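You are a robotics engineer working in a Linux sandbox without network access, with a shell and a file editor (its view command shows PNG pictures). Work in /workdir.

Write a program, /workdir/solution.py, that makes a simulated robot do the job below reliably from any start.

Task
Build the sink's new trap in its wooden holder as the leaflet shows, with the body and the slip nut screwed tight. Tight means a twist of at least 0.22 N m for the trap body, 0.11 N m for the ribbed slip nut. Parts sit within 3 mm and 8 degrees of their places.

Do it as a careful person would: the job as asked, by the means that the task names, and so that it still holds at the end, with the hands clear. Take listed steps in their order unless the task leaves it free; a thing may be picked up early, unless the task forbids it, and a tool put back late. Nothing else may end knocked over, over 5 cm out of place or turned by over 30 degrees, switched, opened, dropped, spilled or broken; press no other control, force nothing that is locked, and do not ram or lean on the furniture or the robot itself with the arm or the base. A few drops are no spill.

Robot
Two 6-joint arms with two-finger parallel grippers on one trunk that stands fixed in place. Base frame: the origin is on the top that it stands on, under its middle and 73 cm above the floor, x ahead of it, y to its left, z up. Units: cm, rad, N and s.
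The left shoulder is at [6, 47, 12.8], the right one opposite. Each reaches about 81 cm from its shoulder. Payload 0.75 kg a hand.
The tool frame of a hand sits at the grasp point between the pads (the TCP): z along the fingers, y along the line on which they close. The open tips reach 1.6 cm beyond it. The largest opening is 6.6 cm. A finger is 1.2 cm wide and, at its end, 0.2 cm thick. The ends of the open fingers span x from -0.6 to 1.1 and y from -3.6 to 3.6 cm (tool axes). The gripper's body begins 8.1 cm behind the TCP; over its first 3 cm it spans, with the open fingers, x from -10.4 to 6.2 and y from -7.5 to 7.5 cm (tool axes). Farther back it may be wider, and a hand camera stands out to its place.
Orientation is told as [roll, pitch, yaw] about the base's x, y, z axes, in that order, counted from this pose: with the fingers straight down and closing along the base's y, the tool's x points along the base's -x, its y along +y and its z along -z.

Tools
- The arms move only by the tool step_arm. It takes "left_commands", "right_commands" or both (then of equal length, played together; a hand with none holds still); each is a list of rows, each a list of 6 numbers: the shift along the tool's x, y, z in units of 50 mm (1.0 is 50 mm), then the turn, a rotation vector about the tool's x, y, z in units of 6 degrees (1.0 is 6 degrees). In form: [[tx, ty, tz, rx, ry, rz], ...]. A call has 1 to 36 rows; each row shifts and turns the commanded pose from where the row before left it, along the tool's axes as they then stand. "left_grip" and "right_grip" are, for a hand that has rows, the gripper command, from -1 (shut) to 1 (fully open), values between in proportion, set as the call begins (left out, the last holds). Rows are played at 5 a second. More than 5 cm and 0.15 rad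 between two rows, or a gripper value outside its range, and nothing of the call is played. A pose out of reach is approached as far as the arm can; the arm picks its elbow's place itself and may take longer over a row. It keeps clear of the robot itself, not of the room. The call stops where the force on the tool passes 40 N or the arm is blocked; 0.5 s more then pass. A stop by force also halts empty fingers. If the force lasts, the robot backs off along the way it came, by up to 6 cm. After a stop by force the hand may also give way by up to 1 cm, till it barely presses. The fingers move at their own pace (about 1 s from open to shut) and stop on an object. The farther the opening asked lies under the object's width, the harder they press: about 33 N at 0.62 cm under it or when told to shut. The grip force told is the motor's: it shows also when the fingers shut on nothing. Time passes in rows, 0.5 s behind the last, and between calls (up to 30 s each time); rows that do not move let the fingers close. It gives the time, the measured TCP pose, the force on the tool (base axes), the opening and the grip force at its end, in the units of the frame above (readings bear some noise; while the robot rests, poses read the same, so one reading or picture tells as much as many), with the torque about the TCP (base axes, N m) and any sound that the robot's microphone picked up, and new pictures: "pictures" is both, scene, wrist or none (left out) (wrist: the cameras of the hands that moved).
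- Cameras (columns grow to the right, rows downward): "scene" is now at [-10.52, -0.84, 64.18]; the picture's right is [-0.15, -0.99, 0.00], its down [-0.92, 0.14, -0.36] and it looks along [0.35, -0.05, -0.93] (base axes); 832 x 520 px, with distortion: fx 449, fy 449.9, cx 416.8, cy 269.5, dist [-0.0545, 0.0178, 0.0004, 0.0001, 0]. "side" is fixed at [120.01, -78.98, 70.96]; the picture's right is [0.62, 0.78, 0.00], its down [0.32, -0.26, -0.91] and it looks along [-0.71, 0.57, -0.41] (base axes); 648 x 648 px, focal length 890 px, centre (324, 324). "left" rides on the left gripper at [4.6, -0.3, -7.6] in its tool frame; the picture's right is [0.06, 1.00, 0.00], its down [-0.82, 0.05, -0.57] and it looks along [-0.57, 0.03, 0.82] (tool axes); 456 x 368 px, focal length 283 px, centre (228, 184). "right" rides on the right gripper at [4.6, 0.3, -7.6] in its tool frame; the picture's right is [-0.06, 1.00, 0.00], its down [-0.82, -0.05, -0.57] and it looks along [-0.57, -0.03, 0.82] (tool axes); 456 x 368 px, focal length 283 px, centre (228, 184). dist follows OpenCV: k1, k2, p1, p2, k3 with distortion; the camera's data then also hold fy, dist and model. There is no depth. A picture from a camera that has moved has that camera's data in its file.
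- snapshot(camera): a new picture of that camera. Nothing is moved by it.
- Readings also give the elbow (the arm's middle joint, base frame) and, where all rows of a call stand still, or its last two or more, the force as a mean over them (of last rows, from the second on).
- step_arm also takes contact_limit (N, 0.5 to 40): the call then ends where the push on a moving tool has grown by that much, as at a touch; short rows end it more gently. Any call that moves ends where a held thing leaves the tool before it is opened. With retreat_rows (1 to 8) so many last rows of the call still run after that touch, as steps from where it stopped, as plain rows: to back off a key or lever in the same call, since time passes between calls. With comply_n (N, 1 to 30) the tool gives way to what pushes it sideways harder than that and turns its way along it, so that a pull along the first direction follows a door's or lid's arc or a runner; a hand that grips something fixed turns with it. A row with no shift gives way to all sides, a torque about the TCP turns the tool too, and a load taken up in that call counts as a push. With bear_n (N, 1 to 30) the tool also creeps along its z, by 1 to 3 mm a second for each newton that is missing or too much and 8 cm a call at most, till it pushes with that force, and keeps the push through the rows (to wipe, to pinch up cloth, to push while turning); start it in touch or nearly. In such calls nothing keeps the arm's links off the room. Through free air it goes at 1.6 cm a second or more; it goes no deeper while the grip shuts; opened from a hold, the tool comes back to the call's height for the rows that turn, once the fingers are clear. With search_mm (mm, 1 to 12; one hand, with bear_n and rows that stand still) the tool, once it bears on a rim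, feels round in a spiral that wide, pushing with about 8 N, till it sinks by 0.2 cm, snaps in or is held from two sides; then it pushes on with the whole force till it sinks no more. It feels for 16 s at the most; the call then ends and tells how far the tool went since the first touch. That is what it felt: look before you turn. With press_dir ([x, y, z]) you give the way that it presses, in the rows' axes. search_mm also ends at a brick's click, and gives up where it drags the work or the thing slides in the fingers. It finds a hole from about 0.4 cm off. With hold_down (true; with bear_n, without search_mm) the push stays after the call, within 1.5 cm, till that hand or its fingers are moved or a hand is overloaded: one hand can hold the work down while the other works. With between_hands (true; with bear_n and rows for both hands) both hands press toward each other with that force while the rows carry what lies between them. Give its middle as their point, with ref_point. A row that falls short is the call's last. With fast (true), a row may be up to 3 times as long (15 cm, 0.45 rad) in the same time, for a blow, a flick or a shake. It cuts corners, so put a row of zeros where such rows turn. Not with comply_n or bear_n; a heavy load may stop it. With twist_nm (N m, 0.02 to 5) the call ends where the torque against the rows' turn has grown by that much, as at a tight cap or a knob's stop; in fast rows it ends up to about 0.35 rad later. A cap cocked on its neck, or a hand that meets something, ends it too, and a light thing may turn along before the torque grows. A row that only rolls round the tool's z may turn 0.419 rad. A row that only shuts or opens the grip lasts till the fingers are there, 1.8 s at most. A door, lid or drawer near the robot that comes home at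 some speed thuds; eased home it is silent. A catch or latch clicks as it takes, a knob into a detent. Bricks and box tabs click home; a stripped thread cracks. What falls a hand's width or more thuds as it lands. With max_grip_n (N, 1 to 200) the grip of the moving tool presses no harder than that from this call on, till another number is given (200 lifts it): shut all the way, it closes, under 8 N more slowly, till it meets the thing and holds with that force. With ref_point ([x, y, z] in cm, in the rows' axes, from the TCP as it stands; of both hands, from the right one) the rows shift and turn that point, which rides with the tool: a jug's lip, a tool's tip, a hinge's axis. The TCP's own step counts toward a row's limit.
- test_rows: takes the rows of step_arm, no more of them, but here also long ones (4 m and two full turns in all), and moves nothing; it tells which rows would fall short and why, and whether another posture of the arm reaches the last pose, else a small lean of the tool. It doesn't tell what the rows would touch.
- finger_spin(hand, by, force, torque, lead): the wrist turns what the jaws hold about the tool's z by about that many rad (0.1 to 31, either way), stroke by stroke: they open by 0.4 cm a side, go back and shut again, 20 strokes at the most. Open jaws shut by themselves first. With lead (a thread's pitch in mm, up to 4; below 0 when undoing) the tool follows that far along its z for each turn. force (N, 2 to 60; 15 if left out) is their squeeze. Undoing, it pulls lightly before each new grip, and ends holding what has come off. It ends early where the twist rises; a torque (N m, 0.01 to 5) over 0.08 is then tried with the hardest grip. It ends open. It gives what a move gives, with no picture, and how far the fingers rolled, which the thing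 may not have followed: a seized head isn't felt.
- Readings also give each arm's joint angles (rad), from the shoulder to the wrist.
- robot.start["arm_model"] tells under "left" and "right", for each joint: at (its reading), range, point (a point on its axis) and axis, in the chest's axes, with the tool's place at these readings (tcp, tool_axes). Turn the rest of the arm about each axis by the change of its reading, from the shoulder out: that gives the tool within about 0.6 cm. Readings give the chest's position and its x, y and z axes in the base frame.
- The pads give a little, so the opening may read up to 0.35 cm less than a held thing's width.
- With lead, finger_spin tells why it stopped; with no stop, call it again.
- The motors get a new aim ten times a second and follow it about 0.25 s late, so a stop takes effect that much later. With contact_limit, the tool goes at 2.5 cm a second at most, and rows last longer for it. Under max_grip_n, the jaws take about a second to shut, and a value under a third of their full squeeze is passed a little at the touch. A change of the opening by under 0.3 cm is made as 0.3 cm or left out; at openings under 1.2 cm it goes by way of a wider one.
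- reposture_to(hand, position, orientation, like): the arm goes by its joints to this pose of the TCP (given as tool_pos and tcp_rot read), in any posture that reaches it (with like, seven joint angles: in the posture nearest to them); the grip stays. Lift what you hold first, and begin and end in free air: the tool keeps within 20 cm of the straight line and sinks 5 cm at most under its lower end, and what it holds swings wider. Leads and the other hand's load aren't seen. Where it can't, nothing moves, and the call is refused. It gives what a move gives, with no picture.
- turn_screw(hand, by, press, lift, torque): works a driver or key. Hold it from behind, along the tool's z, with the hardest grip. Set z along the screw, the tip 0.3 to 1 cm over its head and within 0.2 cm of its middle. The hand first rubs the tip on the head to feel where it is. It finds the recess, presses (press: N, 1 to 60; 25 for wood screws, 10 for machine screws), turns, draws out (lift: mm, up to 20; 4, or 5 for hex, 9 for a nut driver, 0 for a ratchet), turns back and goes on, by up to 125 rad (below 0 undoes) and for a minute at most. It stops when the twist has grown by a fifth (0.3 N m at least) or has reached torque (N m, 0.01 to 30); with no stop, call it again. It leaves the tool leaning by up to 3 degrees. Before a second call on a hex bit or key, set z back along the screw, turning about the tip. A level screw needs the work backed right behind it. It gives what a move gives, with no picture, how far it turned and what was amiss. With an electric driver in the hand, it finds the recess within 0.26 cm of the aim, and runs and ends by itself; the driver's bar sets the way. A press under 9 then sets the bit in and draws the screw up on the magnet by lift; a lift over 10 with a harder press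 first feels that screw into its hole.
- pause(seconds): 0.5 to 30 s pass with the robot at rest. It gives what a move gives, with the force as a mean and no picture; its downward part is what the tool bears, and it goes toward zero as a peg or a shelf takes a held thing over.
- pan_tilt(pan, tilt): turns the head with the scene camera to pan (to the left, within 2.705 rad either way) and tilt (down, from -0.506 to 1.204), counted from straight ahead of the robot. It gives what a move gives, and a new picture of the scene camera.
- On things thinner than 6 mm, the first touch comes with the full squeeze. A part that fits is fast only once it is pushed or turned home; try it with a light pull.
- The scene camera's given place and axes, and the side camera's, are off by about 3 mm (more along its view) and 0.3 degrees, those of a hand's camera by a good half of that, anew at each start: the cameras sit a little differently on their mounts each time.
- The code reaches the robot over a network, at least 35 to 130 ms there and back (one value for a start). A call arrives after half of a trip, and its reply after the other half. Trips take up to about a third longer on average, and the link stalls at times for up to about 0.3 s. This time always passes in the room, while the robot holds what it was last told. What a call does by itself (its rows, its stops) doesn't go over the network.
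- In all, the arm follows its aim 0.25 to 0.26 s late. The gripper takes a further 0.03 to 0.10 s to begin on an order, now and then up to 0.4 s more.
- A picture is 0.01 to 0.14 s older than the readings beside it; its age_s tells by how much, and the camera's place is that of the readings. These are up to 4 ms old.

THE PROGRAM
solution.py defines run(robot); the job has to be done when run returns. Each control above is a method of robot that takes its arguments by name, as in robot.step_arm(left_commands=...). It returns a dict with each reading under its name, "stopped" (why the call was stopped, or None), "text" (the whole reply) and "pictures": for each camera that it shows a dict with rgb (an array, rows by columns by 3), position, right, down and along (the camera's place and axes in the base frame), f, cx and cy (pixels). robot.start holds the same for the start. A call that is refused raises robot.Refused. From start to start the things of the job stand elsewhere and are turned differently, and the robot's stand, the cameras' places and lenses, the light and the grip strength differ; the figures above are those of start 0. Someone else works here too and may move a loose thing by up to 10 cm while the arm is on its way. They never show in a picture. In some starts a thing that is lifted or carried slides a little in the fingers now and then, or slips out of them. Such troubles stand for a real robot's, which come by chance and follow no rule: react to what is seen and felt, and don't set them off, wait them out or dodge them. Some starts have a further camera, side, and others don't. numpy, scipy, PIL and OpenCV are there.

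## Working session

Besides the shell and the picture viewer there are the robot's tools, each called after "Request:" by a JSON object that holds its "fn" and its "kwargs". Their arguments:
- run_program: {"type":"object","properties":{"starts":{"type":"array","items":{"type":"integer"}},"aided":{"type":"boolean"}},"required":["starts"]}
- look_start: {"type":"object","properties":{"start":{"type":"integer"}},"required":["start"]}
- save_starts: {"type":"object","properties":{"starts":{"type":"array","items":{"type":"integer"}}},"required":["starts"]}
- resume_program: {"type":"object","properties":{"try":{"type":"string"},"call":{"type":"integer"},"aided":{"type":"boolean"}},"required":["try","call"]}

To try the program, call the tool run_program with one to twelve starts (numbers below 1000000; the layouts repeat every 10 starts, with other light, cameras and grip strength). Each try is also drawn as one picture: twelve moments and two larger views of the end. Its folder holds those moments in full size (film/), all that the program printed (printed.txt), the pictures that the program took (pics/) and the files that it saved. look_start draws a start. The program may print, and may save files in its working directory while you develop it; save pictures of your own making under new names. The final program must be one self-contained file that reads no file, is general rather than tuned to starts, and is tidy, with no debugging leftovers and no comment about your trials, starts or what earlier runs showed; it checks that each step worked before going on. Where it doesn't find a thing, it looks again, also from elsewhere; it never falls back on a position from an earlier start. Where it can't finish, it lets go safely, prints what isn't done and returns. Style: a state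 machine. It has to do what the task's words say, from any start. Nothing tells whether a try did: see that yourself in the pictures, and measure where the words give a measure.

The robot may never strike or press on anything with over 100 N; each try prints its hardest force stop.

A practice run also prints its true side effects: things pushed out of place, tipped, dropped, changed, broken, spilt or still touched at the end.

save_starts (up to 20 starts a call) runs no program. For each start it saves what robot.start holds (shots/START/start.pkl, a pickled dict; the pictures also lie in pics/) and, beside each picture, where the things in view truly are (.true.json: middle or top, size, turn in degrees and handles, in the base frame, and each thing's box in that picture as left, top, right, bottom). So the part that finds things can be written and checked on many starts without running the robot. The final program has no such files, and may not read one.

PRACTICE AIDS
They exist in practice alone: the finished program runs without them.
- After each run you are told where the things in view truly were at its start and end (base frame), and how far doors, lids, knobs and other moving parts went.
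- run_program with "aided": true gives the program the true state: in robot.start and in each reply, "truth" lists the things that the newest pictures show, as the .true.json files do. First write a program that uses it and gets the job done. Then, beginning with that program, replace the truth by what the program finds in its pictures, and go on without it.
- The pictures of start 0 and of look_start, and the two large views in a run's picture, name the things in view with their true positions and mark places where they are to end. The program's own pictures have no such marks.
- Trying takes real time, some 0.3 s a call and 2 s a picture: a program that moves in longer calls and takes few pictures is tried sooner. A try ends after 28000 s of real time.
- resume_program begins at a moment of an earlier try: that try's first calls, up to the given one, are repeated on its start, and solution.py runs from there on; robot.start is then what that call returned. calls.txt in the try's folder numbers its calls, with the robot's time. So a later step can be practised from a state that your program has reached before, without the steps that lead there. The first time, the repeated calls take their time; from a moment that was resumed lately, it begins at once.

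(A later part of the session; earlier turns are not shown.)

```bash
cd /workdir/dev; cat s20_parts.py s40_hand.py
```

```text
# ---------------------------------------------------------------- the things


def cup_shape():
    lower, upper = hexagon(4.0, 0.1, math.pi / 6), hexagon(4.0, 1.55, math.pi / 6)
    return [Round(rims=[(2.105, 6.0), (2.45, 6.0), (2.9, 4.6), (2.9, 2.4)], walls=[(2.9, 2.4, 4.6)],
                  tubes=[(2.105, 2.45, 4.5, 6.0), (2.105, 2.9, 2.4, 4.6), (0, 2.55, 2.0, 2.5), (0, 2.2, 1.55, 2.1)]),
            Flat(loop(lower) + list(zip(lower, upper)), [np.vstack([lower, upper])])]


def seal_shape():
    return [Round(rims=[(2.49, 0.31), (2.91, 0.31), (2.49, 0.09), (2.91, 0.09)], tubes=[(2.49, 2.91, 0.09, 0.31)])]


def body_shape():
    return [Round(rims=[(1.645, 6.7), (2.055, 6.8), (2.9, 4.3), (2.9, 0.0), (2.6, 4.6)], walls=[(2.9, 0.0, 4.3)],
                  tubes=[(1.75, 2.055, 6.0, 6.8), (1.645, 2.055, 4.3, 6.7), (1.3, 2.9, 0.0, 4.3), (1.3, 2.6, 0.0, 4.6)]),
            Round(rims=[(1.29, 5.41)], walls=[(1.29, 2.9, 5.41)], tubes=[(0, 1.29, 2.0, 5.41)],
                  frame=pose((0, 0, 2.72), turn([0, math.pi / 2, 0])))]


def pipe_shape():
    return [Round(rims=[(1.335, 7.5), (1.5, 7.5), (1.6, 0.1)], walls=[(1.6, 0.1, 7.4)],
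                  tubes=[(1.335, 1.5, 0.0, 7.5), (1.335, 1.6, 0.1, 7.4)])]


def washer_shape():
    return [Round(rims=[(1.65, 0.72), (2.03, 0.8), (2.03, 0.0), (1.65, 0.08)],
                  tubes=[(1.65, 2.03, 0.08, 0.72), (1.74, 2.03, 0.0, 0.8)])]


def nut_shape():
    return [Round(rims=[(1.655, 2.4), (2.4, 2.4), (2.6, 2.2), (2.6, 0.0), (2.14, 0.0)], walls=[(2.6, 0.0, 2.2)],
                  tubes=[(1.655, 2.4, 2.2, 2.4), (2.14, 2.57, 0.0, 2.2)])]


def fitting_shape():
    return [Round(rims=[(2.735, 3.89), (2.0, 3.71), (1.27, 0.0), (1.87, 1.55)], walls=[(1.27, 0.0, 1.55), (1.87, 1.55, 2.9)],
                  tubes=[(0, 1.27, 0.0, 1.65), (0, 1.87, 1.55, 3.6), (0, 2.3, 3.25, 3.6), (0, 2.735, 3.6, 3.71)])]


def holder_shape():
    start = math.pi / 2
    foot, top = hexagon(8.41, 0.56, start), hexagon(8.41, 2.02, start)
    floor, throat, mouth = hexagon(4.14, 0.56, start), hexagon(4.14, 1.78, start), hexagon(4.48, 2.02, start)
    under, plate = oblong(14.92, 11.44, 0.0), oblong(14.92, 11.44, 0.56)
    rings = (foot, top, floor, throat, mouth)
    sides = [np.array([ring[j] for ring in rings for j in (i, (i + 1) % 6)]) for i in range(6)]
    lines = [line for ring in rings + (under, plate) for line in loop(ring)]
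    screws = [Round(rims=[(0.45, 0.6)], frame=pose(spot)) for spot in oblong(12.58, 9.1, 0.0)]
    return [Flat(lines, [np.vstack([under, plate])] + sides)] + screws


def leaflet_shape():
    """It leans back along x from its bottom edge."""
    return [Flat(blocks=[[(x, y, z) for x, z in ((0, 0), (19.3, 0), (13.5, 26.5), (19.3, 26.5)) for y in (-21, 21)]])]


def post(foot, top, radius):
    return np.vstack([circle(10) * radius + end for end in (foot, top)])


def finger_shape(opening):
    """Both fingers in the tool's frame, a little too fat, with the edges that the hand's camera sees."""
    lines, blocks = [], []
    for side in (-1, 1):
        pad = opening / 2
        lines += [[(0.756, side * pad, 1.6), (-0.05, side * pad, 1.6)],
                  [(-0.15, side * pad, 1.6), (-0.677, side * pad, -1.5)],
                  [(0.856, side * (pad + 0.15), 1.6), (1.298, side * (pad + 1.577), -1.0)]]
        blocks.append([(x, side * (pad + y), z) for z, xs, ys in ((1.7, (-0.25, 0.96), (-0.08, 0.35)),
                                                                  (-5.0, (-1.4, 2.1), (-0.08, 4.0)))
                       for x in xs for y in ys])
    return Flat(lines), Flat(blocks=blocks)


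PAD = np.array([0.3, 0.0, 1.2])


def hand_points(opening):
    """Points all over the hand, in the tool's frame."""
    fingers = [(x * (1 + 0.16 * back) + 0.35, side * (opening / 2 + y * (0.3 + 0.5 * min(back, 7.0))), 1.6 - back)
               for back in np.arange(0.0, 9.0, 1.2) for x in (-0.55, 0.55) for y in (0, 1) for side in (-1, 1)]
    x, y = (grid.ravel() for grid in np.meshgrid(np.linspace(-10.4, 6.2, 9), np.linspace(-7.5, 7.5, 9)))
    cross = (np.abs(y) < 4) | (np.abs(x) < 3)
    body = [np.c_[x, y, np.full(len(x), -back)][cross] for back in (7.5, 11.0, 15.0)]
    return np.vstack([fingers] + body + [circle(10) * 4.5 - UP * back for back in (19.0, 23.0)])


SHAPES = {"holder": holder_shape(), "rest": [prism(oblong(2.75, 8.47, 0.0), oblong(2.75, 8.47, 1.2))],
          "cup": cup_shape(), "seal": seal_shape(), "body": body_shape(), "pipe": pipe_shape(),
          "washer": washer_shape(), "nut": nut_shape(), "fitting": fitting_shape(),
          "leaflet": leaflet_shape(),
          "pole": [Flat(blocks=[post((0, 0, 0), (0, 0, 4), 5.2), post((0, 0, 4), (-0.5, 0, 11), 3.8),
                                post((-0.8, 0, 11), (-13.5, 0, 50), 2.0)])],
          "arm foot": [Flat(blocks=[post((0, 0, 0), (0, 0, 1.5), 11.0), post((0, 0, 0), (0, 0, 16), 6.5),
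                                    post((-14, 0, 0), (-10, 0, 7), 7.0)])]}

# grip: the tool's height over the part's foot; force: of that grip; width: the least opening that holds it.
# on: the part that guides it. The foot's height over the table: mouth where it meets that part, lands where it
# comes to rest, home at the end. twist: what tight means, in N m.
# least: the share of its edges that a true sighting finds at the least.
Part = collections.namedtuple("Part", "colour height grip force width on mouth lands home twist least")
PARTS = {"cup": Part("pale", 6.0, 6.0, 200, 3.6, "holder", 2.02, 0.56, 0.56, 0.0, 0.5),
         "seal": Part("dark", 0.4, 1.45, 200, 0.12, "cup", 6.75, 6.6, 5.16, 0.0, 0.45),
         "body": Part("pale", 6.8, 6.8, 200, 2.8, "cup", 6.56, 6.25, 5.6, 0.22, 0.5),
         "pipe": Part("pale", 7.5, 6.5, 200, 1.9, "body", 12.4, 10.2, 10.2, 0.0, 0.45),
         "washer": Part("red", 0.8, 1.75, 5, 2.8, "pipe", 17.7, 12.4, 12.4, 0.0, 0.42),
         "nut": Part("pale", 2.4, 2.2, 200, 3.8, "pipe", 17.7, 12.1, 11.17, 0.11, 0.48),
         "fitting": Part("pale", 3.9, 4.15, 200, 2.8, "pipe", 17.7, 16.1, 16.1, 0.0, 0.45)}

# The tilts at which a part that has fallen over comes to rest, each with where along its axis it is then gripped.
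ON_SIDE, UPSIDE_DOWN = math.pi / 2, math.pi
FALLS = {"cup": {1.2: 3.5, ON_SIDE: 3.5, UPSIDE_DOWN: 3.5}, "seal": {}, "body": {ON_SIDE: 6.0, UPSIDE_DOWN: 0.5},
         "pipe": {ON_SIDE: 3.75}, "washer": {ON_SIDE: 0.4}, "nut": {ON_SIDE: 1.1, UPSIDE_DOWN: 1.1},
         "fitting": {1.19: 3.75, UPSIDE_DOWN: 2.0}}
TWO_ENDED = ("pipe", "washer")
SPOUT_DOWN = 1.26
THREAD_LEAD = 0.29
SEAL_WALL = 2.65
REST_HEIGHT = 1.2


def sighted(body):
    return body.support >= (PARTS[body.name].least if body.name in PARTS else 0.45)


def apart(first, second):
    return norm(first.frame[:3, 3] - second.frame[:3, 3])


def tilt_of(frame):
    return math.acos(np.clip(frame[2, 2], -1.0, 1.0))


def fallen(body):
    return bool(FALLS[body.name]) and tilt_of(body.frame) > 0.6


def resting(name, axes):
    """The pose of a part, so turned, that rests on the table with its middle over the origin."""
    lowest = 0.0 if axes[2, 2] > 0.999 else (Body(name, SHAPES[name], pose()).corners @ axes[2]).min()
    return pose(np.r_[-axes[:2, 2] * PARTS[name].height / 2, -lowest], axes)


def ways_to_rest(name, tilts):
    """For each way in which a part may rest at these tilts, its poses about the origin."""
    ways = [[pose(UP * REST_HEIGHT)]] if name == "seal" else []
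    for tilt in tilts:
        on_end = abs(math.sin(tilt)) < 0.1
        yaws = [0.0] if on_end and name != "body" else np.arange(24) * math.pi / 12
        for spin in (-SPOUT_DOWN, SPOUT_DOWN) if name == "body" and not on_end else (0.0,):
            ways.append([resting(name, about_z(yaw) @ turn([0, tilt, 0]) @ about_z(spin)) for yaw in yaws])
    return ways


# ---------------------------------------------------------------- the hands

FULL_OPENING = 6.6
STILL = [0.0] * 6
TURN_WEIGHT = np.array([1.0, 1.0, 1.0, 20.0, 20.0, 20.0])


class Arm:
    """The joint chain of one arm."""

    def __init__(self, start, side):
        model = start["arm_model"][side]
        chest = pose(start["chest position"], np.array(start["chest axes"], float).T)
        self.used = [index for index, axis in enumerate(model["axis"]) if norm(axis) > 0.5]
        self.axes = unit(np.array(model["axis"], float)[self.used] @ chest[:3, :3].T)
        self.points = carry(chest, np.array(model["point"], float)[self.used])
        self.zero = np.array(model["at"], float)[self.used]
        self.tool = chest @ pose(model["tcp"], np.array(model["tool_axes"], float).T)
        self.shoulder = self.points[1]
        self.upper, self.lower = norm(self.points[2] - self.points[1]), norm(self.points[4] - self.points[2])
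        self.wrist_to_tool = norm(self.tool[:3, 3] - self.points[4])

    def forward(self, joints):
        """The tool's pose, and its twist for a turn of each joint."""
        frame, axes, points = np.eye(4), [], []
        for axis, point, angle in zip(self.axes, self.points, joints - self.zero):
            axes.append(frame[:3, :3] @ axis)
            points.append(carry(frame, point))
            rotation = turn(axis * angle)
            frame = frame @ pose(point - rotation @ point, rotation)
        frame = frame @ self.tool
        return frame, np.hstack([np.cross(axes, frame[:3, 3] - points), axes]).T

    def joints_for(self, target):
        joints = self.zero.copy()
        joints[0] += self.axes[0, 2] * wrap(self.bearing(target[:3, 3]) - self.bearing(self.tool[:3, 3]))
        joints[5] += np.sign(self.axes[5, 2]) * (self.roll(target) - self.roll(self.tool))
        for _ in range(30):
            frame, slopes = self.forward(joints)
            slopes, miss = slopes * TURN_WEIGHT[:, None], twist_between(frame, target) * TURN_WEIGHT
            if norm(miss) < 2e-3:
                break
            step = np.linalg.solve(slopes.T @ slopes + 0.5 * np.eye(6), slopes.T @ miss)
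            joints += step / max(1.0, 2.5 * np.abs(step).max())
        return joints

    def bent(self, tool, joints, change):
        """Where the tool, which stands at these joint angles, comes to by a change of them."""
        return tool @ inverse(self.forward(joints)[0]) @ self.forward(joints + change)[0]

    def bearing(self, position):
        return math.atan2(position[1] - self.shoulder[1], position[0] - self.shoulder[0])

    def roll(self, frame):
        """How far the hand is turned from pointing away from the shoulder."""
        return wrap(heading(frame) + math.pi - self.bearing(frame[:3, 3]))

    def upright(self, position, roll):
        return pose(position, about_z(self.bearing(position) + roll) @ FINGERS_DOWN)

    def to_wrist(self, tool):
        return tool[:3, 3] - tool[:3, 2] * self.wrist_to_tool - self.shoulder

    def spare_reach(self, tool):
        return self.upper + self.lower - norm(self.to_wrist(tool))

    def to_elbow(self, tool):
        wrist = self.to_wrist(tool)
        bend = (self.upper ** 2 + norm(wrist) ** 2 - self.lower ** 2) / (2 * self.upper * norm(wrist))
        rise = math.atan2(wrist[2], norm(wrist[:2])) + math.acos(min(1.0, bend))
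        return self.upper * np.r_[unit(wrist[:2]) * math.cos(rise), math.sin(rise)]

    def reaches(self, tool):
        """Whether it takes this pose with ease. Near a straight wrist, the joints could not follow."""
        wrist = self.to_wrist(tool)
        forearm = unit(wrist - self.to_elbow(tool))
        inward = unit(np.cross(np.cross(UP, wrist), forearm))
        return (self.spare_reach(tool) > 1.0 and abs(self.roll(tool)) < 2.8 and norm(wrist[:2]) > 11.0
                and tool[:3, 2] @ inward > 0.25 and tool[:3, 2] @ forearm > -0.5)

    def between(self, first, last, shares):
        """Poses on the straight way between two, with the wrist rolling the way that its joint allows."""
        rolls = self.roll(first), self.roll(last)
        leans = [turn_vector(self.upright(end[:3, 3], roll)[:3, :3].T @ end[:3, :3])
                 for end, roll in zip((first, last), rolls)]
        return [self.upright(first[:3, 3] * (1 - share) + last[:3, 3] * share, rolls[0] * (1 - share) + rolls[1] * share)
                @ pose(axes=turn(leans[0] * (1 - share) + leans[1] * share)) for share in shares]


class Hand:
    """A hand, with a running estimate of where it truly is.

    The estimate's state: an offset for each joint, a shift of the whole arm, and a twist that holds only near here.
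    """

    NEAR_HERE = spread(0.13, 0.13, 0.005, 0.005)
    ASTRAY = block_diag(np.zeros((9, 9)), spread(0.35, 0.3, 0.012, 0.012))
    SLACK = np.array([0.0035, 0.0, 0.005, 0.0, 0.0, 0.0])
    FRICTION = np.array([0.004, 0.0, 0.008, 0.003, 0.002, 0.003])

    def __init__(self, robot, side):
        self.robot, self.side, self.arm = robot, side, Arm(robot.start, side)
        self.error = np.zeros(15)
        self.doubt = block_diag(np.eye(6) * 0.035 ** 2, np.diag([0.3, 0.3, 0.15]) ** 2, self.NEAR_HERE)
        self.held, self.reading, self.calibrated = None, None, False
        self.taken_up, self.droop = np.zeros(6), np.array([0.0, 0.012, -0.008, 0.0, 0.0, 0.0])
        self.read(robot.start)
        self.aim = self.reading
        self.camera = View(robot.start["pictures"][side])
        self.mount = inverse(self.reading) @ self.camera.frame
        self.free_push = [0.0]

    def read(self, reply):
        side, before = self.side, self.reading
        self.reading = pose(reply[side + "_tool_pos"],
                            Rotation.from_euler("xyz", reply[side + "_tcp_rot"]).as_matrix() @ FINGERS_DOWN)
        self.joints = np.array(reply[side + "_joint angles"], float)[self.arm.used]
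        self.opening = reply[side + "_width"]
        self.push, self.twist = reply[side + "_wrist_force"][2], reply[side + "_ft_torque"][2]
        if before is not None:
            moved = twist_between(before, self.reading)
            lasting = np.r_[np.ones(9), np.full(6, math.exp(-(norm(moved[:3]) + 5 * norm(moved[3:])) / 60))]
            self.error *= lasting
            self.doubt *= np.outer(lasting, lasting)
            self.doubt[9:, 9:] += (1 - lasting[-1] ** 2) * self.NEAR_HERE
        return reply

    def extra(self):
        return self.error[9:] + np.r_[self.error[6:9], 0, 0, 0]

    @property
    def pose(self):
        return nudged(self.arm.bent(self.reading, self.joints, self.error[:6]), self.extra())

    @property
    def load(self):
        """The held part's pose in the room."""
        return self.pose @ self.held.frame

    def reading_for(self, target):
        """What the readings are to tell when the tool truly is at the target."""
        target = nudged(target, -self.extra())
        return self.arm.bent(target, self.arm.joints_for(target), -self.error[:6])

    # ---- seeing

    def picture(self):
        """A new view from the hand's camera, in the tool's frame."""
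        view = View(self.robot.snapshot(camera=self.side)["pictures"][self.side])
        view.frame = self.mount
        return view

    def fingers(self):
        return Body("fingers", [finger_shape(self.opening)[1]], np.eye(4))

    def find_mount(self):
        """Tells from the open, empty fingers where the camera sits."""
        view = self.picture()
        view.doubt = spread(0.18, 0.18)
        if Fit(view, [Body("fingers", [finger_shape(self.opening)[0]], np.eye(4))]).solve() < 0.6:
            return False
        self.mount = view.frame
        return True

    def carry_view(self, view, tool):
        """Puts a view of the hand's camera into the room, for this pose of the tool."""
        view.riders = [Body(body.name, body.pieces, inverse(self.mount) @ body.frame)
                       for body in (self.fingers(), self.held) if body]
        view.frame = tool @ self.mount
        return view

    def set_in_room(self, view):
        """Moves a view from the tool's frame to the room's, and returns how its pose goes with the state."""
        tool = self.pose
        self.carry_view(view, tool)
        slopes = np.hstack([self.arm.forward(self.joints + self.error[:6])[1], np.eye(6, 3), np.eye(6)])
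        slopes = lever(view.eye - tool[:3, 3]) @ slopes
        view.doubt = slopes @ self.doubt @ slopes.T + spread(0.01, 0.01, 0.0005, 0.0005)
        return slopes

    def learn(self, view, slopes, prior):
        """Takes over what a fit has found of the camera's pose."""
        gain = self.doubt @ slopes.T @ np.linalg.inv(prior)
        self.doubt -= gain @ (prior - view.doubt) @ gain.T
        self.doubt = (self.doubt + self.doubt.T) / 2
        for _ in range(3):
            self.error += gain @ twist_between(self.pose @ self.mount, view.frame)

    # ---- moving

    def can_go(self, *targets):
        """Asks the robot whether it would get through these poses."""
        aims = [self.aim]
        for target in targets:
            aims += self.arm.between(aims[-1], self.reading_for(target), np.linspace(0.2, 1, 5))
        reply = self.robot.test_rows(**{self.side + "_commands": self.rows_through(aims[1:])})
        return not reply.get(self.side + " hand would fall short")

    def call(self, rows, opening=None, **options):
        if opening is not None:
            options[self.side + "_grip"] = min(1.0, 2 * opening / FULL_OPENING - 1)
        reply = self.read(self.robot.step_arm(**{self.side + "_commands": rows}, **options))
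        if reply["stopped"]:
            self.aim = self.reading
        return reply

    def open(self, opening=FULL_OPENING):
        self.call([STILL] * 4, opening, max_grip_n=200)

    def shut(self, force):
        self.call([STILL] * 6, 0.0, max_grip_n=force)

    def rows_through(self, aims):
        steps = [inverse(before) @ after for before, after in zip([self.aim] + aims, aims)]
        return [np.r_[step[:3, 3] / 5, turn_vector(step[:3, :3]) / math.radians(6)].tolist() for step in steps]

    def play(self, aims, **options):
        """Goes through these commanded poses; returns why it was stopped, if it was."""
        for first in range(0, len(aims), 36):
            part = aims[first:first + 36]
            rows = self.rows_through(part)
            steps = [twist_between(before, after) for before, after in zip([self.aim] + part, part)]
            self.aim = part[-1]
            stopped = self.call(rows, **options)["stopped"]
            for step in steps[-8:]:
                self.taken_up = np.clip(self.taken_up + self.joint_step(step), -self.SLACK, self.SLACK)
            if stopped:
                return stopped
        return None

    def way(self, first, last, pace):
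        """Commanded poses from one to another, easing in and out, at most pace cm apart."""
        coarse = self.arm.between(first, last, np.linspace(0, 1, 9))
        turning = max(norm(twist_between(a, b)[3:]) for a, b in zip(coarse, coarse[1:])) * 8
        count = max(1, math.ceil(1.8 * max(norm(last[:3, 3] - first[:3, 3]) / pace, turning / 0.13)))
        shares = np.arange(1, count + 1) / count
        return self.arm.between(first, last, shares - 0.125 * np.sin(2 * math.pi * shares))

    def lag(self, tool, senses):
        """How far the joints stay behind their command, under the arm's weight and when going these ways."""
        lags = self.droop + self.FRICTION * senses
        lags[1] += norm((tool[:3, 3] - self.arm.shoulder)[:2]) * (0.00024 * senses[1] - 0.0006)
        return lags

    def move(self, *targets, pace=4.5):
        """Takes the tool truly through these poses, with the command ahead of the joints by their lag."""
        tools = [self.reading]
        for target in targets:
            tools += self.way(tools[-1], self.reading_for(target), pace)
        joints = [self.arm.joints_for(tool) for tool in tools]
        senses, aims = np.zeros(6), [self.aim]
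        for tool, before, after in zip(tools[1:], joints, joints[1:]):
            senses = np.clip(senses + (after - before) / 0.002, -1, 1)
            aim = self.arm.bent(tool, after, self.lag(tool, senses))
            step = twist_between(aims[-1], aim)
            count = math.ceil(max(norm(step[:3]) / 4.9, norm(step[3:]) / 0.148, 0.1))
            aims += [nudged(aims[-1], step * row / count) for row in range(1, count + 1)]
        stopped = self.play(aims[1:] + aims[-1:])
        if not stopped:
            self.droop += 0.7 * np.clip(joints[-1] - self.arm.joints_for(self.reading), -0.015, 0.015)
        return stopped

    def joint_step(self, twist):
        slopes = self.arm.forward(self.joints + self.error[:6])[1] * TURN_WEIGHT[:, None]
        return np.linalg.solve(slopes.T @ slopes + 0.05 * np.eye(6), slopes.T @ (twist * TURN_WEIGHT))

    def shift(self, twist, pace=0.35, **options):
        """Moves the tool by a small twist; a joint that has to reverse gets its slack on top."""
        step = self.joint_step(np.asarray(twist, float))
        step += np.where(np.abs(step) > 0.001, self.SLACK * np.sign(step) - self.taken_up, 0.0)
        return self.play(self.way(self.aim, self.arm.bent(self.aim, self.arm.joints_for(self.aim), step), pace), **options)

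    def miss(self, target):
        """The shift that is left to the target, taken at the held part's foot if there is one."""
        foot = self.held.frame if self.held else np.eye(4)
        return (target @ foot - self.pose @ foot)[:3, 3]

    def sink(self, target, step, turning=False):
        """One step down that also puts the tool sideways right. The wrist's joints are too coarse for fine turns."""
        twist = twist_between(self.pose, target)
        if not turning and norm(twist[3:]) < 0.03:
            twist = np.r_[self.miss(target), 0.0, 0.0, 0.0]
        return self.shift(np.r_[0.75 * twist[:2], -step, 0.75 * twist[3:]])

    def extra_push(self):
        """How much harder the hand is pushed up than in a free descent."""
        return self.push - float(np.median(self.free_push[-5:]))

    def lower_to(self, target, within=0.06):
        """Comes straight down to the target in shrinking steps, so that no joint has to reverse on the way.

        Returns whether the way was free.
        """
        most_aside = norm(self.miss(target)[:2]) + 0.8
        for count in range(12):
            miss = self.miss(target)
            left, lined_up = -miss[2], norm(miss[:2]) < within
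            if norm(miss[:2]) > most_aside:
                return False
            if left < (0.12 if lined_up else -0.1):
                break
            step = 0.6 * left if left > 0.6 or not lined_up else left
            if self.sink(target, min(2.0, max(0.1, step)), turning=left > 0.8) or count and self.extra_push() > 7:
                return False
            self.free_push.append(self.push)
        return True

    def land(self, target, ledges=()):
        """Feels its way down the target's axis till it meets something; returns how high over the target that is.

        It takes short steps at the target and at the heights of the ledges.
        """
        above = -self.miss(target)[2]
        while above > -0.45:
            step = 0.25 if min(abs(above - ledge - 0.1) for ledge in (0.0, *ledges)) < 0.7 else 0.55
            aim = pose(target[:3, 3] + self.axis_of(target) * max(0.0, above - step), target[:3, :3])
            stopped = self.shift([0, 0, -0.15, 0, 0, 0]) if self.extra_push() > 2.5 else self.sink(aim, step)
            before, above = above, -self.miss(target)[2]
            if stopped or self.extra_push() > (4.5 if before - above < 0.08 else 9.0):
                break
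            if self.extra_push() < 1.5:
                self.free_push.append(self.push)
        return above

    def axis_of(self, tool):
        """The way along which the held part comes down to this pose of the tool: its own axis, if it stands."""
        axis = (tool @ self.held.frame)[:3, 2]
        return axis if axis[2] > 0.95 else UP

    def rise(self, height):
        return self.move(raised(self.pose, height), pace=2.5)

    def spin(self, angle):
        """Rolls the free hand fast, clockwise as seen from above."""
        count = max(1, math.ceil(abs(angle) / 0.4))
        return self.play([self.aim @ pose(axes=about_z(angle * row / count)) for row in range(1, count + 1)])

    def roll_by(self, angle, sideways=(0.0, 0.0), down=0.0, speed=0.14, **options):
        """Rolls the hand clockwise, seen from above, at so many rad a row."""
        count = max(1, math.ceil(abs(angle) / speed))
        joints = self.arm.joints_for(self.aim)
        step = self.joint_step(np.r_[sideways, -down, 0.0, 0.0, 0.0])
        step[5] -= angle * np.sign(self.arm.axes[5, 2])
        return self.play([self.arm.bent(self.aim, joints, step * row / count) for row in range(1, count + 1)], **options)
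```

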